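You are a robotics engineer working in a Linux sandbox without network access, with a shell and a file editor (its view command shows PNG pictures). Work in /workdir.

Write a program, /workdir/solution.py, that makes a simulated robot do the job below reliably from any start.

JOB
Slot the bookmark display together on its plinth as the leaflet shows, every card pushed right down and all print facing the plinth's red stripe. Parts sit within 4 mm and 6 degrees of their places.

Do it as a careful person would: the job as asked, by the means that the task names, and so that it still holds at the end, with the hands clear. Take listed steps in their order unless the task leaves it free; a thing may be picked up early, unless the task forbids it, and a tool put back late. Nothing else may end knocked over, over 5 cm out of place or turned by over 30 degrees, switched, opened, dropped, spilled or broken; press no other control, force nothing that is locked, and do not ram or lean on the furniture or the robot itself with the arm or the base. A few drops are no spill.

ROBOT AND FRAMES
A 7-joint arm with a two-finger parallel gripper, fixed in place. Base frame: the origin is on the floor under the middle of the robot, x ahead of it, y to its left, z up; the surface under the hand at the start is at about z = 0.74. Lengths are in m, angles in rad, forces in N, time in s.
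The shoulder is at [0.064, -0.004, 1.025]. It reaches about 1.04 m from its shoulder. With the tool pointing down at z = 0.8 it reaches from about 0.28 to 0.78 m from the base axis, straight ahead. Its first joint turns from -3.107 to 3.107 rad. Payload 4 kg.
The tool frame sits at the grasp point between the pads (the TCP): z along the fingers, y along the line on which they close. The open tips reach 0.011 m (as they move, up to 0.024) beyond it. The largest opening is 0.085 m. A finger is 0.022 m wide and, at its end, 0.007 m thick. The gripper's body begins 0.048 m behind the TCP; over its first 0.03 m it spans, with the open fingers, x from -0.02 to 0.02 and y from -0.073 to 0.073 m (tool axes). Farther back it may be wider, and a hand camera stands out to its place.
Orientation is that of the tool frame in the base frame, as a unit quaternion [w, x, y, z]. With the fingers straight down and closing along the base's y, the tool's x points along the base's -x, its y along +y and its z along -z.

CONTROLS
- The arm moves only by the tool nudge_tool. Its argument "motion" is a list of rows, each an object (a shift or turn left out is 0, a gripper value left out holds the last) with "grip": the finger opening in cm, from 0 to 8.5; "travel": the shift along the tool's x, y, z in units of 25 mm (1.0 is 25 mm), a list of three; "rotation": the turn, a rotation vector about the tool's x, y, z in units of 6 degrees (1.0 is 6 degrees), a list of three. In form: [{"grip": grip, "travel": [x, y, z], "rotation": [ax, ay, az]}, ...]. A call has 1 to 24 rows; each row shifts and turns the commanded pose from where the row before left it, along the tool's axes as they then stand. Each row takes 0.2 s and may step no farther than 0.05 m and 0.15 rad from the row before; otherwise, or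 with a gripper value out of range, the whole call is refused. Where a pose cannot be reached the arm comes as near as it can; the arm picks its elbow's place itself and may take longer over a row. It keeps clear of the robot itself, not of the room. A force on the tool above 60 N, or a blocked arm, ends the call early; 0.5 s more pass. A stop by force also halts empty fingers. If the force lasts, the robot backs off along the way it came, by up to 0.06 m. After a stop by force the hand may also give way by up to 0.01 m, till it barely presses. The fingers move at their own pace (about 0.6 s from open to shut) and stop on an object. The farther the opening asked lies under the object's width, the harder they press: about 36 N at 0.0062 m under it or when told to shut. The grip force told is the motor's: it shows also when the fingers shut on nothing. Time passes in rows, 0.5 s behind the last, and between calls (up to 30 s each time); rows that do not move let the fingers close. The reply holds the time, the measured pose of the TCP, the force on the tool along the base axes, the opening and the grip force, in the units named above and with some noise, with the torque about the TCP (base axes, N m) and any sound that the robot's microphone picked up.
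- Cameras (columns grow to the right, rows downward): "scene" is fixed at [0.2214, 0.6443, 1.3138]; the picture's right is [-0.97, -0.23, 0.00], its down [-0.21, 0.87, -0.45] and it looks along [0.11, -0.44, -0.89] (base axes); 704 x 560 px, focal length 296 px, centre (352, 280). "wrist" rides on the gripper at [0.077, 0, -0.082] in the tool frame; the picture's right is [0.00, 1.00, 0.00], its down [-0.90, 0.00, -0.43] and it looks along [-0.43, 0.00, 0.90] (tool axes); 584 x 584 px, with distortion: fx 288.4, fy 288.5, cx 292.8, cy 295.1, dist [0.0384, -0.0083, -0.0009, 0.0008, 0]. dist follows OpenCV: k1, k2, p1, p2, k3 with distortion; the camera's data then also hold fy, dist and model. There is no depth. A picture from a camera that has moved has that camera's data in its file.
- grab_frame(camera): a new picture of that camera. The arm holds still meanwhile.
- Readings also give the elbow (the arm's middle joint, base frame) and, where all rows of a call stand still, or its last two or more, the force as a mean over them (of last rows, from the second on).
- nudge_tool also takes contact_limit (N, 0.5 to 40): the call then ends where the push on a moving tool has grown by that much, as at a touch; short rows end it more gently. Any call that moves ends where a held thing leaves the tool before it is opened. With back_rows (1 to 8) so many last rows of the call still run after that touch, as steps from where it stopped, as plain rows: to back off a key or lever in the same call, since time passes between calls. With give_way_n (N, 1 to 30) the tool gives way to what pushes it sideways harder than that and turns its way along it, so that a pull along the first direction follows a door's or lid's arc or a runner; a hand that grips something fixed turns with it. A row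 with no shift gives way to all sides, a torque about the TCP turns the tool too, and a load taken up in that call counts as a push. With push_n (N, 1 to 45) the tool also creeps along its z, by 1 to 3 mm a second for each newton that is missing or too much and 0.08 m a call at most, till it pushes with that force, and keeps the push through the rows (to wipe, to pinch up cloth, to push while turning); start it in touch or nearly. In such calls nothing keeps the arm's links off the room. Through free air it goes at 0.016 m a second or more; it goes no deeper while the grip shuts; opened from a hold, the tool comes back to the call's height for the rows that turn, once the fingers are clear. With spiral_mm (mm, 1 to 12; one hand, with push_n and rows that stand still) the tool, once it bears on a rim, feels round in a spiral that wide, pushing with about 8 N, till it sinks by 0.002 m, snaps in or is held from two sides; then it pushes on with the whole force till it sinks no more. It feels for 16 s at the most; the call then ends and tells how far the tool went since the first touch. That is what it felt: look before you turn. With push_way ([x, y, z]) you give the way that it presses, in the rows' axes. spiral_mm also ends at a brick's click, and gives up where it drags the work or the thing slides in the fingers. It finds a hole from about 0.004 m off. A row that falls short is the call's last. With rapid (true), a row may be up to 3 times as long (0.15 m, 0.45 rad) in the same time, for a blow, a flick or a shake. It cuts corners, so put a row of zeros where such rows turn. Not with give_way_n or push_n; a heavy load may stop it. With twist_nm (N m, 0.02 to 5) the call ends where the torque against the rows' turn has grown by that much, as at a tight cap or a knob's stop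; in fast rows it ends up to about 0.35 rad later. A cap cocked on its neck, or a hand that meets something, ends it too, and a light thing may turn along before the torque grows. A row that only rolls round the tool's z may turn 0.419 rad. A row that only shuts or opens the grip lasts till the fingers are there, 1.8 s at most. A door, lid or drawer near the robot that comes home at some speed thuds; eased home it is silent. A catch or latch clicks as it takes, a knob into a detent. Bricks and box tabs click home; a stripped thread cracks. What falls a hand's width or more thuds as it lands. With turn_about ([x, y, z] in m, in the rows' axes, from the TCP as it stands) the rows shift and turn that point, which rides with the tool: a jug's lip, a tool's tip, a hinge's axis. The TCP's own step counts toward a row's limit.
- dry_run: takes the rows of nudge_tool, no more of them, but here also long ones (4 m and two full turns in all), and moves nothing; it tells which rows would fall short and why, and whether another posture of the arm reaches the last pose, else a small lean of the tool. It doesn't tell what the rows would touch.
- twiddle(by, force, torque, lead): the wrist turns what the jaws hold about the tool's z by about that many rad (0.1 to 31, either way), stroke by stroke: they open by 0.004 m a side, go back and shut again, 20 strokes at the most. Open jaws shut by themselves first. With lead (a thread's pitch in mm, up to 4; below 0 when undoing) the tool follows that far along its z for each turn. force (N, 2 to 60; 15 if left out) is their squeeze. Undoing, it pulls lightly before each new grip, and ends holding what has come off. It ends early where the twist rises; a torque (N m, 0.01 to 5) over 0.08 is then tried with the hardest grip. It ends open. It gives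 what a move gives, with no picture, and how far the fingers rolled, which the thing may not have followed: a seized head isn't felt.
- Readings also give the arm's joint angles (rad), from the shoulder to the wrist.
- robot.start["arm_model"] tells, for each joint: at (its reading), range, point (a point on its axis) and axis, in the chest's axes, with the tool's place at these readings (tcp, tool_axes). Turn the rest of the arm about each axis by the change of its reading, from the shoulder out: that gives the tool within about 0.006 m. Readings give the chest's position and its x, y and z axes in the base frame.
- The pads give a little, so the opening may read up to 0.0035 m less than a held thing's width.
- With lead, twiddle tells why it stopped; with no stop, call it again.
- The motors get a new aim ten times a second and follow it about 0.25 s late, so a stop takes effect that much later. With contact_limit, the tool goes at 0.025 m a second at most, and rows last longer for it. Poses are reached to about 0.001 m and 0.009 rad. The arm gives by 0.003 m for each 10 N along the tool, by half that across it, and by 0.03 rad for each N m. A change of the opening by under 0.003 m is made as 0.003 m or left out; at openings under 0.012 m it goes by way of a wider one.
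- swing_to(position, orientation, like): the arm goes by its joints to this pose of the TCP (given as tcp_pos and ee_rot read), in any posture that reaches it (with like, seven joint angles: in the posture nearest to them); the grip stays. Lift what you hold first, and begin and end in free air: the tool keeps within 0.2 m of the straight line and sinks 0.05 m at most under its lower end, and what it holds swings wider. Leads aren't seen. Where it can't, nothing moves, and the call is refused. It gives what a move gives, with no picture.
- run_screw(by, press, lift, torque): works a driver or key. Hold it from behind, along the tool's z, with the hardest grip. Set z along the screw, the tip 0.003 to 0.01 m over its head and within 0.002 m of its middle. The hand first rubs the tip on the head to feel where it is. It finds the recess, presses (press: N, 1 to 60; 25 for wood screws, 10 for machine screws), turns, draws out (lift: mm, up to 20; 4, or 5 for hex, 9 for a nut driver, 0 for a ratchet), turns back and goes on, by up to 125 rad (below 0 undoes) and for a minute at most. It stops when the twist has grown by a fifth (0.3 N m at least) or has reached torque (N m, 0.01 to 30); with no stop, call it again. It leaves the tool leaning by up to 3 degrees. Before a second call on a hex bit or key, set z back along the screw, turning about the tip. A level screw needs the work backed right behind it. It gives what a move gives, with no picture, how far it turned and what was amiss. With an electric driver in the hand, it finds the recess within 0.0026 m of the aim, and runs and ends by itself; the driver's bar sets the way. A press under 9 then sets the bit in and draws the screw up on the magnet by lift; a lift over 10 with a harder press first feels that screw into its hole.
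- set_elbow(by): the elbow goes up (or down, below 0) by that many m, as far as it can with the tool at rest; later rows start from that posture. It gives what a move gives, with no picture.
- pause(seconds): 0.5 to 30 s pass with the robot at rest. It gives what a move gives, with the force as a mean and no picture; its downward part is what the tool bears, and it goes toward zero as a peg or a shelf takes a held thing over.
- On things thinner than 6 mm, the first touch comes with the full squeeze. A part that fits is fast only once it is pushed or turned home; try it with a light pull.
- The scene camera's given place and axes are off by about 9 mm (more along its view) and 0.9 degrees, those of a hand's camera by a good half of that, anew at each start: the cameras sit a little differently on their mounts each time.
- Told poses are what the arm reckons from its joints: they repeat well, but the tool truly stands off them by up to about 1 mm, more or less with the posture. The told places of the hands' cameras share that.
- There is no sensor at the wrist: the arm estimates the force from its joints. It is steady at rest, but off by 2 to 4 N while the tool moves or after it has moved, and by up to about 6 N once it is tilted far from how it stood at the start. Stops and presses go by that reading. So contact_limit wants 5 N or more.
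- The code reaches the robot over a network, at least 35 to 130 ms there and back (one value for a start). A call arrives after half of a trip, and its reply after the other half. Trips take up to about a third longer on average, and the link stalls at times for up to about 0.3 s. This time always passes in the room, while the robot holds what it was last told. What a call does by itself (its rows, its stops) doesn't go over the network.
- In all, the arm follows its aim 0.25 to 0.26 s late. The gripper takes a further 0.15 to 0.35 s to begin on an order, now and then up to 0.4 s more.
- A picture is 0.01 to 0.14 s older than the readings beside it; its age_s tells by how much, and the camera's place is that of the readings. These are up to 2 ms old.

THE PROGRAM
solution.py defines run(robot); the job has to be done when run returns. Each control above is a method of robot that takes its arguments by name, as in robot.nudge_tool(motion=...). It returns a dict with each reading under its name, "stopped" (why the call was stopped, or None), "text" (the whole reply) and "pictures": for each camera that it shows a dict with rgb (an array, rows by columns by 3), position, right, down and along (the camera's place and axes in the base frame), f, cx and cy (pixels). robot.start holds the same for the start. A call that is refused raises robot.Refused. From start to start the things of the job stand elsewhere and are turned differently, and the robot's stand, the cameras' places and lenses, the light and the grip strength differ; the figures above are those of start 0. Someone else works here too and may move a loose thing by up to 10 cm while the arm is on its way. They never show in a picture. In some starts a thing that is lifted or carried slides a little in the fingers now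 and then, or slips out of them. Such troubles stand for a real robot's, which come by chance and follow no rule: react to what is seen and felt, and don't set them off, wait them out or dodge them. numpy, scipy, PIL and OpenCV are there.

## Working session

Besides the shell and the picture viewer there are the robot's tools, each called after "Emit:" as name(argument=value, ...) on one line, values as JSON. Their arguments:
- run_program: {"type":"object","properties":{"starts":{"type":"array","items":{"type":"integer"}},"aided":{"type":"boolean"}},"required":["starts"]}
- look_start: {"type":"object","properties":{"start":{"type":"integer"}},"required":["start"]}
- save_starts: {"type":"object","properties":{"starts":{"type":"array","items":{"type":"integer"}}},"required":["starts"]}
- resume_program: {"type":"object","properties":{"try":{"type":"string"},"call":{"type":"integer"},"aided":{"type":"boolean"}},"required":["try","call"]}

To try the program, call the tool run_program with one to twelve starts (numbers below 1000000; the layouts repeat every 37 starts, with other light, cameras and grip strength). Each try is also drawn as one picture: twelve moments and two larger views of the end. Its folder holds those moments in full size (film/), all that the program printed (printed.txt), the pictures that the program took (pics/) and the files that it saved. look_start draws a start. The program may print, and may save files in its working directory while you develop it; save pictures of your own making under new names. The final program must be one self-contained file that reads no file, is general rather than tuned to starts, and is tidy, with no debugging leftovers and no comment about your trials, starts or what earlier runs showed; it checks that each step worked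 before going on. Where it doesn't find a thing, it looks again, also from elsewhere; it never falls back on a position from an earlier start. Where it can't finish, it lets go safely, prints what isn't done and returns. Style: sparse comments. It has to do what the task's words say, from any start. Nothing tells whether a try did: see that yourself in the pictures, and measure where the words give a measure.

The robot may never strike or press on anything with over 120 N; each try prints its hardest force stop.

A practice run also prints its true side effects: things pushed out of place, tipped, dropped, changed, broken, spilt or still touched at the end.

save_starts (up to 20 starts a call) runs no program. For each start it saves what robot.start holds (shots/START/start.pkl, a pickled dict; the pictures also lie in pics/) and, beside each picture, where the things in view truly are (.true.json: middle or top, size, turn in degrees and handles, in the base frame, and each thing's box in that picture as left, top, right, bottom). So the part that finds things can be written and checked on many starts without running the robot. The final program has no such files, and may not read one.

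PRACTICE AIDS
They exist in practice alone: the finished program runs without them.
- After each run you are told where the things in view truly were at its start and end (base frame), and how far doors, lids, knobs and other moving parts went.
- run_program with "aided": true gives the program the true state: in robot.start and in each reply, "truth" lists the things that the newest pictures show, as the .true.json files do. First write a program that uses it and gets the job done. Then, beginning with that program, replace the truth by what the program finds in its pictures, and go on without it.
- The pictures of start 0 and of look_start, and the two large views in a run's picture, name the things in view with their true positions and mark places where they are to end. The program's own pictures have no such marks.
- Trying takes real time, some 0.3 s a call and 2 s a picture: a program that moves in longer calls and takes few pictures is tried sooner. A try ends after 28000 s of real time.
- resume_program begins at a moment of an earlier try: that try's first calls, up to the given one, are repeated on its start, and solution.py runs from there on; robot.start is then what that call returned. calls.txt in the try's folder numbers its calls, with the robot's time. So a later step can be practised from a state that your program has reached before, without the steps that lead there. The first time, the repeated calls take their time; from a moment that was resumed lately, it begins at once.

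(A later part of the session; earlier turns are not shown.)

```bash
cd /workdir && ls -la . src dev runs | head -100 && cat mk && cat src/a_geom.py
```

```text
.:
total 140
drwxr-xr-x  9 agent agent  4096 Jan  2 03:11 .
drwxr-xr-x 22 root  root   4096 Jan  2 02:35 ..
drwxr-xr-x  2 agent agent  4096 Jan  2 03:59 dev
-rwxr-xr-x  1 agent agent    87 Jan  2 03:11 mk
-rw-r--r--  1 agent agent   863 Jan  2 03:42 mont.py
drwxr-xr-x  2 agent agent  4096 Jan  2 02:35 pics
drwxr-xr-x 32 agent agent  4096 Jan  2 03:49 runs
drwxr-xr-x 39 agent agent  4096 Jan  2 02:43 shots
-rw-r--r--  1 agent agent 31658 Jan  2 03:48 solution.py
drwxr-xr-x  2 agent agent  4096 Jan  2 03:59 src
drwxr-xr-x  3 agent agent  4096 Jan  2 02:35 start0
-rw-r--r--  1 agent agent   883 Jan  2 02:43 tab.py
-rw-r--r--  1 agent agent 58544 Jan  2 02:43 truth.pkl
drwxr-xr-x  2 agent agent  4096 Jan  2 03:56 v

dev:
total 88
drwxr-xr-x 2 agent agent 4096 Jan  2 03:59 .
drwxr-xr-x 9 agent agent 4096 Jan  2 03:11 ..
-rw-r--r-- 1 agent agent 2526 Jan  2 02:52 base.py
-rw-r--r-- 1 agent agent 3343 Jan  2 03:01 cal0.py
-rw-r--r-- 1 agent agent 1831 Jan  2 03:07 chk_outline.py
-rw-r--r-- 1 agent agent 1040 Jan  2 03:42 dbg.py
-rw-r--r-- 1 agent agent  680 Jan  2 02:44 e1.py
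-rw-r--r-- 1 agent agent 3635 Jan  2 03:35 e10.py
-rw-r--r-- 1 agent agent 5585 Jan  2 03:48 e11.py
-rw-r--r-- 1 agent agent  857 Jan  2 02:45 e2.py
-rw-r--r-- 1 agent agent 2053 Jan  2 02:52 e3.py
-rw-r--r-- 1 agent agent 1212 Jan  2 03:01 e4.py
-rw-r--r-- 1 agent agent  918 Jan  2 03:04 e5.py
-rw-r--r-- 1 agent agent 2068 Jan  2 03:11 e6.py
-rw-r--r-- 1 agent agent  216 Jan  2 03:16 e7.py
-rw-r--r-- 1 agent agent 1799 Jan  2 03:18 e8.py
-rw-r--r-- 1 agent agent 3211 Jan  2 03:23 e9.py
-rw-r--r-- 1 agent agent  771 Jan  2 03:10 k1.py
-rw-r--r-- 1 agent agent  956 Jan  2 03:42 log.py
-rw-r--r-- 1 agent agent 2466 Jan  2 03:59 off.py
-rw-r--r-- 1 agent agent 1318 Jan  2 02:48 vis0.py

runs:
total 128
drwxr-xr-x 32 agent agent 4096 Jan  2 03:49 .
drwxr-xr-x  9 agent agent 4096 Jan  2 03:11 ..
drwxr-xr-x  3 agent agent 4096 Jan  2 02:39 002_start1
drwxr-xr-x  4 agent agent 4096 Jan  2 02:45 004_start0
drwxr-xr-x  4 agent agent 4096 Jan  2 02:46 005_start0
drwxr-xr-x  4 agent agent 4096 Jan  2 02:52 006_start0
drwxr-xr-x  4 agent agent 4096 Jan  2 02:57 007_start1
drwxr-xr-x  4 agent agent 4096 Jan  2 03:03 008_start0
drwxr-xr-x  4 agent agent 4096 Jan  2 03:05 009_start0
drwxr-xr-x  4 agent agent 4096 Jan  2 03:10 010_start0
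drwxr-xr-x  4 agent agent 4096 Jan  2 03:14 011_start0
drwxr-xr-x  4 agent agent 4096 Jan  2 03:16 012_start0
drwxr-xr-x  4 agent agent 4096 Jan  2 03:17 013_start0
drwxr-xr-x  4 agent agent 4096 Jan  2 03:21 014_start2
drwxr-xr-x  4 agent agent 4096 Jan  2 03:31 015_start2
drwxr-xr-x  4 agent agent 4096 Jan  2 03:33 015_start3
drwxr-xr-x  4 agent agent 4096 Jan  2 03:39 016_start3
drwxr-xr-x  4 agent agent 4096 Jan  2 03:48 017_start3
drwxr-xr-x  4 agent agent 4096 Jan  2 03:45 017_start4
drwxr-xr-x  4 agent agent 4096 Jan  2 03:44 017_start5
drwxr-xr-x  4 agent agent 4096 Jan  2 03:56 018_start0
drwxr-xr-x  4 agent agent 4096 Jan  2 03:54 018_start1
drwxr-xr-x  4 agent agent 4096 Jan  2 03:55 018_start10
drwxr-xr-x  4 agent agent 4096 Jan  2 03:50 018_start11
drwxr-xr-x  4 agent agent 4096 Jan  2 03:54 018_start12
drwxr-xr-x  4 agent agent 4096 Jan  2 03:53 018_start2
drwxr-xr-x  4 agent agent 4096 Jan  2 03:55 018_start4
drwxr-xr-x  4 agent agent 4096 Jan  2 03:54 018_start5
drwxr-xr-x  4 agent agent 4096 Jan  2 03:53 018_start6
drwxr-xr-x  4 agent agent 4096 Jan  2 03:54 018_start7
drwxr-xr-x  4 agent agent 4096 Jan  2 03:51 018_start8
drwxr-xr-x  4 agent agent 4096 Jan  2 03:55 018_start9

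src:
total 44
drwxr-xr-x 2 agent agent  4096 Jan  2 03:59 .
drwxr-xr-x 9 agent agent  4096 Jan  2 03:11 ..
-rw-r--r-- 1 agent agent  7277 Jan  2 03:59 a_geom.py
-rw-r--r-- 1 agent agent 10011 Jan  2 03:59 b_view.py
-rw-r--r-- 1 agent agent  7656 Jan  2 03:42 c_arm.py
-rw-r--r-- 1 agent agent  6162 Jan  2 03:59 d_find.py
#!/bin/bash
cat src/a_geom.py src/b_view.py src/c_arm.py dev/dbg.py "$@" > solution.py
"""Slots the bookmark display together: two sides, three tiers, the divider and the header."""
import cv2
import numpy as np
from scipy.ndimage import gaussian_filter1d
from scipy.optimize import least_squares
from scipy.spatial.transform import Rotation

MM = 0.001
DEG = np.pi / 180
TABLE_Z = 0.74
PLINTH_TOP = TABLE_Z + 0.012
GROOVE_FLOOR = TABLE_Z + 0.006


def pose(at=(0, 0, 0), turn=(0, 0, 0)):
    T = np.eye(4)
    T[:3, :3] = Rotation.from_rotvec(turn).as_matrix()
    T[:3, 3] = at
    return T


def flat_pose(x, y, z, yaw):
    return pose((x, y, z), (0, 0, yaw))


def inv(T):
    out = np.eye(4)
    out[:3, :3] = T[:3, :3].T
    out[:3, 3] = -T[:3, :3].T @ T[:3, 3]
    return out


def apply(T, points):
    return np.asarray(points) @ T[:3, :3].T + T[:3, 3]


def turn_of(T):
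    return Rotation.from_matrix(T[:3, :3]).as_rotvec()


def yaw_of(T):
    return np.arctan2(T[1, 0], T[0, 0])


def shifted(T, by):
    return pose(by) @ T


def unit(v):
    return v / np.maximum(np.linalg.norm(v, axis=-1, keepdims=True), 1e-12)


def wrap(angle):
    return (angle + np.pi) % (2 * np.pi) - np.pi


class Slab:
    """An outline in the x-z plane (mm, anticlockwise), thick along y."""

    CELL = 0.25 * MM

    def __init__(self, outline, thickness=4.0):
        self.outline = np.array(outline, float) * MM
        self.half = thickness * MM / 2
        self.low = self.outline.min(0) - 2 * MM
        self.high = self.outline.max(0) + 2 * MM
        size = np.ceil((self.high - self.low) / self.CELL).astype(int) + 1
        filled = np.zeros(size[::-1], np.uint8)
        cv2.fillPoly(filled, [np.round((self.outline - self.low) / self.CELL).astype(np.int32)], 1)
        self.depth = self.CELL * (cv2.distanceTransform(filled, cv2.DIST_L2, 3)
                                  - cv2.distanceTransform(1 - filled, cv2.DIST_L2, 3))

    def depth_at(self, xz):
        """How far inside the outline the points lie."""
        cell = np.round((np.clip(xz, self.low, self.high) - self.low) / self.CELL).astype(int)
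        return self.depth[cell[..., 1], cell[..., 0]]

    def rim(self, step, inset=0.0):
        """Points along the outline, with their directions."""
        points, ways = [], []
        for a, b in zip(self.outline, np.roll(self.outline, -1, 0)):
            length = np.linalg.norm(b - a) - 2 * inset
            count = int(round(length / step))
            way = unit(b - a)
            for i in range(count):
                x, z = a + way * (inset + (i + 0.5) * length / count)
                points.append((x, 0, z))
                ways.append((way[0], 0, way[1]))
        return np.array(points), np.array(ways)

    def blocks(self, points, eye):
        """Whether the slab stands between each point and the eye (all in its own frame)."""
        rays = eye - points
        rays[np.abs(rays) < 1e-9] = 1e-9
        skin = 0.3 * MM
        a = (np.array([self.low[0], skin - self.half, self.low[1]]) - points) / rays
        b = (np.array([self.high[0], self.half - skin, self.high[1]]) - points) / rays
        enter = np.maximum(np.minimum(a, b).max(1), 0)
        leave = np.minimum(np.maximum(a, b).min(1), 1)
        crossing = np.flatnonzero(enter < leave)
        t = enter[crossing, None] + (leave - enter)[crossing, None] * np.linspace(0, 1, 32)
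        along = points[crossing, None] + t[..., None] * rays[crossing, None]
        blocked = np.zeros(len(points), bool)
        blocked[crossing] = (self.depth_at(along[..., ::2]) > 2 * skin).any(1)
        return blocked


SLOT, FLARE, FLARE_DEPTH = 2.2, 5.2, 4.0
SIDE_X = 62.0
ROW_Y = (-48.0, -9.0, 29.0, 49.0)
TABS = ((-52.0, -32.0), (16.0, 50.0))
TAB_DEPTH = 11.0


def slot_from_below(x, depth):
    return [(x - FLARE, 0), (x - SLOT, FLARE_DEPTH), (x - SLOT, depth),
            (x + SLOT, depth), (x + SLOT, FLARE_DEPTH), (x + FLARE, 0)]


def slot_from_above(x, lip, floor):
    return [(x + FLARE, lip), (x + SLOT, lip - FLARE_DEPTH), (x + SLOT, floor),
            (x - SLOT, floor), (x - SLOT, lip - FLARE_DEPTH), (x - FLARE, lip)]


def side_outline():
    def top(x):
        return 81.0 + x * 35.0 / 64
    outline = [(-64, 0)]
    for a, b in TABS:
        outline += [(a, 0), (a, 3 - TAB_DEPTH), (a + 3, -TAB_DEPTH), (b - 3, -TAB_DEPTH), (b, 3 - TAB_DEPTH), (b, 0)]
    outline += [(64, 0), (64, top(64))]
    for x, floor in zip(ROW_Y[::-1], (82, 50, 40, 27)):
        outline += [(x + FLARE, top(x + FLARE))] + slot_from_above(x, top(x - FLARE), floor)
    return outline + [(-64, top(-64))]


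def cross_outline(slot_depth, top):
    return [(-78, 0)] + slot_from_below(-SIDE_X, slot_depth) + slot_from_below(SIDE_X, slot_depth) + [(78, 0)] + top


def tier_outline(height, slot_depth, floor):
    return cross_outline(slot_depth, [(78, height)] + slot_from_above(0, height, floor) + [(-78, height)])


def divider_outline():
    slots = [point for x, depth in zip(ROW_Y, (38.5, 55, 71)) for point in slot_from_below(x, depth)]
    return [(-63, 0)] + slots + [(43, 0), (43, 135), (20, 135), (-63, 81)]


OUTLINES = dict(side=side_outline(), divider=divider_outline(), yellow=tier_outline(69, 26, 38.5),
                orange=tier_outline(93, 39, 55), red=tier_outline(115, 49, 71),
                header=cross_outline(26, [(78, 129), (51, 145), (-51, 145), (-78, 129)]))
SLABS = {kind: Slab(outline) for kind, outline in OUTLINES.items()}


class Edges:
    """Points on a body's edges; each has a direction and the normals of the two faces that meet there.

    An edge of a white area also has the way toward its darker side."""

    def __init__(self, points, ways, first, second, darker=None):
        self.points, self.ways = np.array(points, float), np.array(ways, float)
        self.first, self.second = (np.broadcast_to(normal, self.points.shape) for normal in (first, second))
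        self.darker = None if darker is None else np.array(darker, float)


def slab_edges(slab):
    points, ways = slab.rim(2.5 * MM, 0.6 * MM)
    outward = np.cross(ways, (0, -1, 0))
    parts = [(points + (0, sign * slab.half, 0), ways, outward, np.tile((0, sign, 0), (len(points), 1)))
             for sign in (-1, 1)]
    corners = np.insert(slab.outline, 1, 0, axis=1)
    after = np.cross(unit(np.roll(corners, -1, 0) - corners), (0, -1, 0))
    for y in (-0.6 * MM, 0, 0.6 * MM):
        parts.append((corners + (0, y, 0), np.tile((0, 1, 0), (len(corners), 1)), np.roll(after, 1, 0), after))
    return Edges(*(np.concatenate(column) for column in zip(*parts)))


def plinth_edges():
    marks = [(-85, 85, -72, 72, 1, 5), (-80, 80, -69.6, -64, -1, 2)]
    marks += [(x - SLOT, x + SLOT, a - 0.2, b + 0.2, -1, 1.5) for x in (-SIDE_X, SIDE_X) for a, b in TABS]
    points, ways, darker = [], [], []
    for x0, x1, y0, y1, sign, inset in marks:
        at, way = Slab([(x0, y0), (x1, y0), (x1, y1), (x0, y1)]).rim(2.5 * MM, inset * MM)
        points.append(at[:, [0, 2, 1]])
        ways.append(way[:, [0, 2, 1]])
        darker.append(sign * np.cross(ways[-1], (0, 0, 1)))
    return Edges(np.concatenate(points), np.concatenate(ways), (0, 0, 1), (0, 0, 1), np.concatenate(darker))


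EDGES = {kind: slab_edges(slab) for kind, slab in SLABS.items()}
EDGES["plinth"] = plinth_edges()
SLABS["rails"] = Slab([(-70, 0), (70, 0), (70, 20), (-70, 20)], 24.6)
```

```bash
cd /workdir && cat src/b_view.py
```

```text
class View:
    """A picture and its camera. `mount` is how the true camera sits against the told one."""

    def __init__(self, picture, tool_in_camera=None, opening=0.0):
        self.rgb = np.asarray(picture["rgb"], np.float32)
        self.focal = np.array([picture["f"], picture.get("fy", picture["f"])])
        self.centre = np.array([picture["cx"], picture["cy"]])
        self.dist = picture.get("dist", (0, 0, 0, 0, 0))
        self.told = pose(picture["position"])
        left, _, right = np.linalg.svd(np.column_stack([picture[key] for key in ("right", "down", "along")]))
        self.told[:3, :3] = left @ right
        self.tool = None if tool_in_camera is None else self.told @ tool_in_camera
        self.opening = opening
        self.mount = np.eye(4)

    @property
    def camera(self):
        return self.told @ self.mount

    def pixels(self, local):
        xy = local[..., :2] / np.maximum(local[..., 2:], 1e-3)
        x, y = np.clip(xy[..., 0], -1.8, 1.8), np.clip(xy[..., 1], -1.8, 1.8)
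        k1, k2, p1, p2, k3 = self.dist
        r2 = x * x + y * y
        gain = 1 + r2 * (k1 + r2 * (k2 + r2 * k3))
        bent = np.stack([x * gain + 2 * p1 * x * y + p2 * (r2 + 2 * x * x),
                         y * gain + p1 * (r2 + 2 * y * y) + 2 * p2 * x * y], -1)
        return bent * self.focal + self.centre

    def project(self, points):
        return self.pixels(apply(inv(self.camera), points))

    def in_frame(self, uv, margin=4):
        size = np.array(self.rgb.shape[1::-1])
        return ((uv > margin) & (uv < size - 1 - margin)).all(-1)

    def behind_hand(self, points):
        """Whether the fingers or their links may hide the points."""
        if self.tool is None:
            return np.zeros(points.shape[:-1], bool)
        eye = apply(inv(self.tool), self.camera[:3, 3])
        rays = apply(inv(self.tool), points) - eye
        hidden = np.zeros(points.shape[:-1], bool)
        gap = self.opening / 2
        for x in (0.013, 0.0, -0.013):
            t = (x - eye[0]) / np.minimum(rays[..., 0], -1e-6)
            y, z = np.abs(eye[1] + t * rays[..., 1]), eye[2] + t * rays[..., 2]
            width = gap + np.interp(z, (-0.045, -0.012, -0.008, 0.023), (0.07, 0.035, 0.018, 0.018))
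            hidden |= (t < 1) & (z < 0.024) & (y < width)
        return hidden

    def sees(self, points, solids=()):
        """Which points are in plain view; solids are (kind, pose) pairs."""
        seen = self.in_frame(self.project(points)) & ~self.behind_hand(points)
        for kind, T in solids:
            if kind in SLABS:
                back = inv(T)
                seen[seen] = ~SLABS[kind].blocks(apply(back, points[seen]), apply(back, self.camera[:3, 3]))
        return seen


def sample(image, uv, how=cv2.INTER_LINEAR):
    grid = np.asarray(uv, np.float32).reshape(len(uv), -1, 2)
    return cv2.remap(image, grid, None, how).reshape(uv.shape[:-1] + image.shape[2:])


class Trace:
    """The edges of one body that a view shows, with the picture's contrast across each.

    `place(values)` gives the body's pose in the camera's frame for the values under fit."""

    STEP = 0.25

    def __init__(self, view, edges, place, values, solids, reach):
        self.view, self.place, self.values = view, place, values
        T = place(values)
        to_eye = unit(inv(T)[:3, 3] - edges.points)
        facing = np.maximum((to_eye * edges.first).sum(1), (to_eye * edges.second).sum(1)) > 0.03
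        keep = facing & view.sees(apply(view.camera @ T, edges.points), solids)
        self.points = edges.points[keep]
        self.uv = view.pixels(apply(T, self.points))
        along = unit(view.pixels(apply(T, self.points + 1e-4 * edges.ways[keep])) - self.uv)
        self.across = along[:, ::-1] * (1, -1)
        self.offsets = np.arange(-reach - 2, reach + 2.01, self.STEP)
        self.contrast = np.zeros((len(self.points), len(self.offsets)))
        if not keep.any():
            return
        if edges.darker is not None:
            darker = view.pixels(apply(T, self.points + 1e-4 * edges.darker[keep])) - self.uv
            self.across *= np.sign((self.across * darker).sum(1))[:, None]
        line = self.uv[:, None] + self.offsets[:, None] * self.across[:, None]
        profile = sum(sample(view.rgb, line + k * along[:, None], cv2.INTER_CUBIC) for k in (-1, 0, 1)) / 3
        slope = gaussian_filter1d(profile, 0.7 / self.STEP, axis=1, order=1) / self.STEP
        level = gaussian_filter1d(profile.mean(2), 1.5 / self.STEP, axis=1) + 25
        if edges.darker is None:
            self.contrast = np.linalg.norm(slope, axis=2) / np.sqrt(3) / level
        else:
            self.contrast = np.maximum(-slope[..., 2], 0) / level / 2

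    def shift(self, values):
        """How far across its edge each point moves when the values change."""
        return ((self.view.pixels(apply(self.place(values), self.points)) - self.uv) * self.across).sum(1)

    def slopes(self):
        return np.column_stack([self.shift(self.values + 1e-6 * step) * 1e6 for step in np.eye(len(self.values))])

    def peaks(self, reach):
        """The offset of the clearest edge near each point, and whether there is one."""
        c = self.contrast
        top = (c[:, 1:-1] >= c[:, :-2]) & (c[:, 1:-1] > c[:, 2:]) & (np.abs(self.offsets[1:-1]) <= reach)
        merit = np.where(top, np.minimum(c[:, 1:-1], 0.12) * (1 - 0.5 * np.abs(self.offsets[1:-1]) / reach), 0)
        row, i = np.arange(len(c)), merit.argmax(1) + 1
        before, at, after = c[row, i - 1], c[row, i], c[row, i + 1]
        fine = 0.5 * (before - after) / np.minimum(before - 2 * at + after, -1e-9)
        return self.offsets[i] + self.STEP * np.clip(fine, -1, 1), top[row, i - 1] & (at > 0.025)


def scan(traces, spans):
    """The change of the values, on a grid, that lays the most edges on the pictures' contrast."""
    count = {1: 41, 2: 25, 3: 17}.get(np.count_nonzero(spans), 9)
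    axes = [np.linspace(-span, span, count if span else 1) for span in spans]
    grid = np.stack(np.meshgrid(*axes, indexing="ij"), -1).reshape(-1, len(axes))
    total = np.zeros(len(grid))
    for trace in traces:
        merit = gaussian_filter1d(trace.contrast / (trace.contrast + 0.06), 2, axis=1)
        merit[:, [0, -1]] = 0.15
        for row, slope in zip(merit, trace.slopes()):
            total += row[np.clip((grid @ slope - trace.offsets[0]) / trace.STEP + 0.5, 0, len(row) - 1).astype(int)]
    return grid[total.argmax()]


def put(T, parts):
    """Parts, as (kind, pose) pairs, taken from the frame T to the frame that T stands in."""
    return [(kind, T @ local) for kind, local in parts]


class Fit:
    """The pose of a body, made of parts, that lays its edges on those in the views.

    `spans` is how far to scan from the guess and `spread` how far from it the body is likely to be,
    each along and about the body's axes. `share` of the `count` edge points in view were found."""

    def __init__(self, views, parts, guess, spans, spread, others=()):
        def placer(view, local):
            start = inv(view.camera) @ guess
            return lambda values: start @ pose(values[:3], values[3:]) @ local

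        def traces_at(values, reach):
            solids = put(guess @ pose(values[:3], values[3:]), parts) + list(others)
            return [Trace(view, EDGES[kind], placer(view, local), values, solids, reach)
                    for view in views for kind, local in parts if kind in EDGES]

        values = np.zeros(6)
        if np.any(spans):
            scale = max(view.focal[0] / np.linalg.norm(view.camera[:3, 3] - guess[:3, 3]) for view in views)
            values = scan(traces_at(values, scale * (1.5 * max(spans[:3]) + 0.1 * max(spans[3:]))), spans)
        for reach in (3, 2, 1.5):
            traces = traces_at(values, reach)
            offsets, found = (np.concatenate(column) for column in zip(*(trace.peaks(reach) for trace in traces)))
            slopes = np.concatenate([trace.slopes() for trace in traces])
            change = np.zeros(6)
            for _ in range(6):
                weighted = slopes.T * found / (1 + ((offsets - slopes @ change) / (0.3 * reach)) ** 2)
                change = np.linalg.solve(weighted @ slopes + np.diag(np.power(spread, -2.0)),
                                         weighted @ offsets - values / np.square(spread))
            values = values + change
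        self.values, self.pose = values, guess @ pose(values[:3], values[3:])
        self.count = len(found)
        self.share = np.sum(found & (np.abs(offsets - slopes @ change) < 0.9)) / max(self.count, 1)

    def good(self, share=0.7, count=40):
        return self.share >= share and self.count >= count


def fit_standing(views, parts, guess, span, others=()):
    """The fit of a body that stands on the table."""
    return Fit(views, parts, guess, (span, span, 0, 0, 0, span / 0.12), (0.05, 0.05, 0.5 * MM, 1e-4, 1e-4, 0.5), others)


def calibrate(views, seen_at):
    """The hand camera's seat on its mount and the plinth's pose, from where each view seems to show the plinth.

    Also gives the misfit in pixels, which is large if the plinth was moved in between."""
    points = EDGES["plinth"].points[::6]
    shown = [points[view.sees(apply(T, points))] for view, T in zip(views, seen_at)]
    pixels = [view.project(apply(T, at)) for view, T, at in zip(views, seen_at, shown)]
    start = flat_pose(*seen_at[-1][:2, 3], PLINTH_TOP, yaw_of(seen_at[-1]))

    def poses(v):
        return pose(v[:3], v[3:6]), start @ flat_pose(v[6], v[7], 0, v[8])

    def misses(v):
        mount, plinth = poses(v)
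        return np.concatenate([(view.pixels(apply(inv(view.told @ mount) @ plinth, at)) - uv).ravel()
                               for view, at, uv in zip(views, shown, pixels)])

    spread = np.repeat((4 * MM, 0.4 * DEG, 1.0), 3)
    best = least_squares(lambda v: np.r_[misses(v) / 2, v / spread], np.zeros(9), x_scale=0.01).x
    return *poses(best), np.sqrt(np.mean(misses(best) ** 2))
```

```bash
cd /workdir && cat src/c_arm.py src/d_find.py
```

```text
def reading_pose(reading):
    w, x, y, z = reading["ee_rot"]
    return pose(reading["tcp_pos"], Rotation.from_quat([x, y, z, w]).as_rotvec())


def pointing_down(at, heading, pitch=0.0):
    """The tool with its x along the heading; a pitch swings the fingers toward that heading."""
    return flat_pose(*at, heading) @ pose(turn=(np.pi, 0, 0)) @ pose(turn=(0, pitch, 0))


def zyz(matrix, branch):
    """Euler angles about z, y and z, with the angle numbered `branch` kept within a quarter turn."""
    angles = np.array([np.arctan2(matrix[1, 2], matrix[0, 2]), np.arccos(np.clip(matrix[2, 2], -1, 1)),
                       np.arctan2(matrix[2, 1], -matrix[2, 0])])
    return wrap(angles * (1, -1, 1) + (np.pi, 0, np.pi)) if abs(angles[branch]) > np.pi / 2 else angles


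class Arm:
    """Moves the tool to poses in the base frame, keeping count of the pose that the robot aims at."""

    def __init__(self, robot):
        self.robot = robot
        self.reading = robot.start
        self.aim = self.tool
        self.mount = np.eye(4)
        self.tool_seats = []
        model = robot.start["arm_model"]
        points = np.array(model["point"])
        self.shoulder = np.array(robot.start["chest position"]) + (points[0][0], points[0][1], points[1][2])
        self.upper, self.fore, self.hand = (np.linalg.norm(a - b) for a, b in (
            (points[3], points[1]), (points[5], points[3]), (model["tcp"], points[5])))
        self.limits = np.array(model["range"])

    @property
    def tool(self):
        return reading_pose(self.reading)

    @property
    def force(self):
        return np.array(self.reading["wrist_force"])

    def azimuth(self, point):
        return np.arctan2(point[1] - self.shoulder[1], point[0] - self.shoulder[0])

    def slack(self, T):
        """How much farther the arm could stretch at this pose."""
        return self.upper + self.fore - np.linalg.norm(apply(T, (0, 0, -self.hand)) - self.shoulder)

    def joints(self, T, swivel=0.0):
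        """Joint angles for a pose, with the elbow swung aside from straight up by the swivel."""
        reach = apply(T, (0, 0, -self.hand)) - self.shoulder
        span = np.clip(np.linalg.norm(reach), 0.15, self.upper + self.fore - 1e-4)
        side = Rotation.from_rotvec(swivel * unit(reach)).apply(unit(np.cross((0, 0, 1), reach)))
        lift = np.arccos((self.upper ** 2 + span ** 2 - self.fore ** 2) / (2 * self.upper * span))
        bend = np.arccos((span ** 2 - self.upper ** 2 - self.fore ** 2) / (2 * self.upper * self.fore))
        upper = Rotation.from_rotvec(-lift * side).apply(unit(reach))
        frame = np.column_stack([np.cross(side, upper), side, upper])
        q1, q2, q3 = zyz(frame, 2)
        q5, q6, q7 = zyz((frame @ pose(turn=(0, bend, 0))[:3, :3]).T @ T[:3, :3], 0)
        return np.array([q1, q2, -q3, bend, -q5, q6, wrap(np.pi - q7)])

    def rows(self, start, end, step):
        turn = turn_of(inv(start) @ end)
        shift = end[:3, 3] - start[:3, 3]
        count = max(1, int(np.ceil(max(np.linalg.norm(shift) / step, np.linalg.norm(turn) / min(0.14, 8 * step)))))
        stops = [shifted(start, shift * i / count) @ pose(turn=turn * i / count) for i in range(count + 1)]
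        return [({"travel": ((inv(a) @ b)[:3, 3] / 0.025).tolist(), "rotation": (turn / count / (6 * DEG)).tolist()}, b)
                for a, b in zip(stops, stops[1:])]

    def move(self, *targets, step=0.035, **options):
        """Straight lines through the targets. False if a touch, a lost grip or the arm's reach ended the move."""
        plan = [row for a, b in zip((self.aim,) + targets, targets) for row in self.rows(a, b, step)]
        for first in range(0, len(plan), 24):
            rows, stops = zip(*plan[first:first + 24])
            self.reading = self.robot.nudge_tool(motion=list(rows), **options)
            path, self.aim = (self.aim,) + stops, stops[-1]
            if self.reading["stopped"] or "out of reach" in self.reading["text"]:
                self.aim = self.nearest_on(path) if "row's line" in self.reading["text"] else self.tool
                return False
        return True

    def nearest_on(self, path):
        at = self.tool[:3, 3]
        near = []
        for a, b in zip(path, path[1:]):
            way = b[:3, 3] - a[:3, 3]
            share = np.clip((at - a[:3, 3]) @ way / max(way @ way, 1e-12), -1, 1)
            near.append(shifted(a, share * way) @ pose(turn=max(share, 0) * turn_of(inv(a) @ b)))
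        return min(near, key=lambda T: np.linalg.norm(T[:3, 3] - at))

    def settle(self):
        """Sets the elbow to suit the wrist's roll and makes the robot's aim exact again. For free air only."""
        swivel = 0.15 * self.polar(self.aim, self.reading["joint angles"][6])[3]
        like = self.joints(self.aim, swivel)
        like[6] = np.clip(self.reading["joint angles"][6] + wrap(like[6] - self.reading["joint angles"][6]), *self.limits[6])
        x, y, z, w = Rotation.from_matrix(self.aim[:3, :3]).as_quat()
        try:
            self.reading = self.robot.swing_to(position=self.aim[:3, 3].tolist(), orientation=[w, x, y, z], like=like.tolist())
        except self.robot.Refused:
            self.aim = self.tool
        if self.reading["stopped"]:
            self.aim = self.tool

    def within_reach(self, T, margin=8 * MM):
        """The pose, with the wrist leaning toward the robot as far as it takes to get there."""
        azimuth = self.azimuth(T[:3, 3])
        axis = T[:3, :3].T @ (np.sin(azimuth), -np.cos(azimuth), 0)
        for angle in np.arange(0, 40, 0.5) * DEG:
            lean = T @ pose(turn=axis * angle)
            if self.slack(lean) >= margin:
                break
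        return lean

    def polar(self, T, roll=0.0):
        """Azimuth, radius, height, heading against the azimuth (the one nearest to the wrist's roll) and tilt."""
        azimuth = self.azimuth(T[:3, 3])
        heading = roll + wrap(yaw_of(T) - azimuth - roll)
        tilt = turn_of(inv(pointing_down(T[:3, 3], yaw_of(T))) @ T)
        return np.r_[azimuth, np.linalg.norm((T[:3, 3] - self.shoulder)[:2]), T[2, 3], heading, tilt]

    def from_polar(self, azimuth, radius, z, heading, *tilt):
        x, y = self.shoulder[:2] + radius * np.array([np.cos(azimuth), np.sin(azimuth)])
        return self.within_reach(pointing_down((x, y, z), azimuth + heading) @ pose(turn=tilt))

    def travel(self, T, height=0.0):
        """Up to a height, round the base and down to the pose; the wrist never rolls through its stop."""
        roll = self.reading["joint angles"][6]
        here = self.polar(self.aim, roll)
        there = self.polar(T, np.clip(roll, -0.2, 0.2))
        up, over = (np.r_[stop[:2], max(stop[2], height), stop[3:]] for stop in (here, there))
        path = []
        for a, b in ((here, up), (up, over), (over, there)):
            count = int(np.ceil(np.max(np.abs(b - a) / (0.05, 0.03, 0.04, 0.09, 0.07, 0.07, 0.07)) - 0.01))
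            path += [self.from_polar(*(a + (b - a) * (i + 1) / count)) for i in range(count)]
        return self.move(*path, step=0.048) if path else True

    def grip(self, opening):
        self.reading = self.robot.nudge_tool(motion=[{"grip": opening * 100}])

    def look(self):
        picture = self.robot.grab_frame(camera="wrist")["pictures"]["wrist"]
        if len(self.tool_seats) < 12:
            seat = inv(View(picture).told) @ self.tool
            self.tool_seats.append(np.r_[seat[:3, 3], turn_of(seat)])
        seat = np.mean(self.tool_seats, 0)
        view = View(picture, pose(seat[:3], seat[3:]), self.reading["opening"])
        view.mount = self.mount
        return view


# Logs of red over green and of blue over green, against the table's, and how far they may stray.
HUES = dict(side=(-0.81, 0.18, 0.2), yellow=(0.13, -0.89, 0.2), orange=(0.49, -0.55, 0.17), red=(0.85, 0.08, 0.2),
            header=(-0.44, 0.52, 0.2), divider=(-0.09, 0.17, 0.07), plinth=(-0.09, 0.17, 0.07), stripe=(0.45, 0.14, 0.2))
WOOD = (0.12, -0.23)


def likeness(view, hue):
    """How like the hue each pixel is, from 0 to 1."""
    logs = np.log(cv2.GaussianBlur(view.rgb, (0, 0), 0.8) + 8)
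    chroma = logs[..., ::2] - logs[..., 1:2]
    wood = (np.abs(chroma - WOOD) < (0.12, 0.1)).all(2) & (logs[..., 1] > np.log(70))
    table, level = (np.median(chroma[wood], 0), np.median(logs[..., 1][wood])) if wood.any() else (WOOD, 5.0)
    *centre, spread = HUES[hue]
    like = np.exp(-0.5 * np.sum((chroma - table - centre) ** 2, 2) / spread ** 2)
    floor = {"divider": -0.65, "plinth": -0.1}.get(hue)
    return np.float32(like if floor is None else like * np.clip((logs[..., 1] - level - floor) / 0.2, 0, 1))


def marks_of(kind, T):
    """Points that show a part's colour and points just outside of it, as (hue, point, weight)."""
    if kind == "plinth":
        grid = np.array([(x, y, 0) for x in (-94, -76, -40, 0, 40, 76, 94) for y in (-81, -57, -20, 20, 63, 81)]) * MM
        outside = (np.abs(grid[:, :2]) > (0.085, 0.072)).any(1)
        groups = [(kind, grid[~outside], 1), (kind, grid[outside], -1),
                  ("stripe", [(x * MM, -66.8 * MM, 0) for x in range(-70, 71, 20)], 1)]
    else:
        heights = np.arange(0.78, 0.98, 0.012) - T[2, 3]
        grid = np.array([(x, 0, z) for x in np.arange(-7, 8) * 0.012 for z in heights])
        depth = SLABS[kind].depth_at(grid[:, ::2])
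        outside = np.array([cv2.pointPolygonTest(cv2.convexHull(np.float32(OUTLINES[kind])), (x / MM, z / MM), True)
                            for x, _, z in grid])
        groups = [(kind, grid[(depth > 4 * MM) & (outside < 22)], 1), (kind, grid[(outside < -3) & (outside > -15)], -1)]
    return [(hue, point, sign / len(points)) for hue, points, sign in groups for point in apply(T, points)]


def search(views, parts, height, centre, radius, count=4):
    """The likeliest poses, by colour, of a body that stands upright within the radius of the centre."""
    cell, pad = 5 * MM, 40
    half = int(radius / cell)
    axis = np.arange(-half - pad, half + pad + 1) * cell
    floor = np.stack(np.meshgrid(axis + centre[0], axis + centre[1], 0, indexing="ij"), -1)[:, :, 0]
    marks = [mark for kind, T in put(pose((0, 0, height)), parts) if kind in HUES for mark in marks_of(kind, T)]
    likes = {hue: [likeness(view, hue) for view in views] for hue in {mark[0] for mark in marks}}
    layers = {}
    for level in {round(point[2] / MM) for _, point, _ in marks}:
        points = floor + (0, 0, level * MM)
        uvs = [view.project(points) for view in views]
        seen = [view.in_frame(uv) & ~view.behind_hand(points) for view, uv in zip(views, uvs)]
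        for hue in likes:
            total = sum(sample(like, uv) * shown for like, uv, shown in zip(likes[hue], uvs, seen))
            layers[hue, level] = np.float32(total / np.maximum(sum(seen), 1))
    yaws = np.arange(0, 360, 3) * DEG
    size = 2 * half + 1
    scores = np.zeros((len(yaws), size, size), np.float32)
    for score, yaw in zip(scores, yaws):
        turned = apply(flat_pose(0, 0, 0, yaw), [point for _, point, _ in marks])
        for (hue, point, weight), (i, j) in zip(marks, np.round(turned[:, :2] / cell).astype(int) + pad):
            score += np.float32(weight) * layers[hue, round(point[2] / MM)][i:i + size, j:j + size]
    poses = []
    for _ in range(count):
        k, i, j = np.unravel_index(scores.argmax(), scores.shape)
        poses.append(flat_pose(*floor[i + pad, j + pad, :2], height, yaws[k]))
        scores[np.abs(wrap(yaws - yaws[k])) < 10 * DEG, max(i - 3, 0):i + 4, max(j - 3, 0):j + 4] = -1
    return poses


class Hold:
    """A card between the fingers. The flutes in its cut edge show how it has slid since the first view."""

    STEP = 0.4 * MM

    def __init__(self, view, kind, card):
        self.kind = kind
        self.first = self.card = card
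        points, ways = SLABS[kind].rim(self.STEP)
        self.points = points + 0.1 * MM * np.cross(ways, (0, -1, 0))
        T = view.tool @ card
        facing = (unit(apply(inv(T), view.camera[:3, 3]) - points) * np.cross(ways, (0, -1, 0))).sum(1) > 0.25
        clear = (apply(card, points)[:, 0] > 0.016) & view.sees(apply(T, self.points), [(kind, T)])
        self.points = self.points[facing & clear & (np.abs(ways[:, 0]) > 0.5)]
        self.pattern = self.profiles(view, np.zeros((1, 3)))[0]
        self.match = 1.0

    def profiles(self, view, slides):
        """The edge's brightness pattern for each slide (along the tool's x and z, and about its y)."""
        x, _, z = apply(self.first, self.points).T
        along, down, turn = slides.T[:, :, None]
        flat = np.stack([along + x * np.cos(turn) + z * np.sin(turn), 0 * turn * x,
                         down + z * np.cos(turn) - x * np.sin(turn)], -1)
        grey = np.log(cv2.GaussianBlur(view.rgb.mean(2), (0, 0), sigmaX=1.5, sigmaY=0.6) + 15)
        level = sample(grey, view.pixels(apply(inv(view.camera) @ view.tool, flat)))
        level = level - gaussian_filter1d(level, 3 * MM / self.STEP, axis=1)
        return unit(level)

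    def update(self, view):
        best, spans, counts = np.array([0, 0.015, 0]), np.array([3.5 * MM, 0.024, 9 * DEG]), (11, 33, 19)
        for _ in range(4):
            axes = [np.linspace(-span, span, count) for span, count in zip(spans, counts)]
            slides = best + np.stack(np.meshgrid(*axes), -1).reshape(-1, 3)
            match = self.profiles(view, slides) @ self.pattern
            merit = match - 0.004 * (slides[:, 0] / MM) ** 2 - 0.0005 * (slides[:, 2] / DEG) ** 2
            best, self.match = slides[merit.argmax()], match[merit.argmax()]
            spans, counts = spans * 3 / (np.array(counts) - 1) * 1.5, (11, 11, 11)
        self.slide = best
        self.card = pose((best[0], 0, best[1]), (0, best[2], 0)) @ self.first
```

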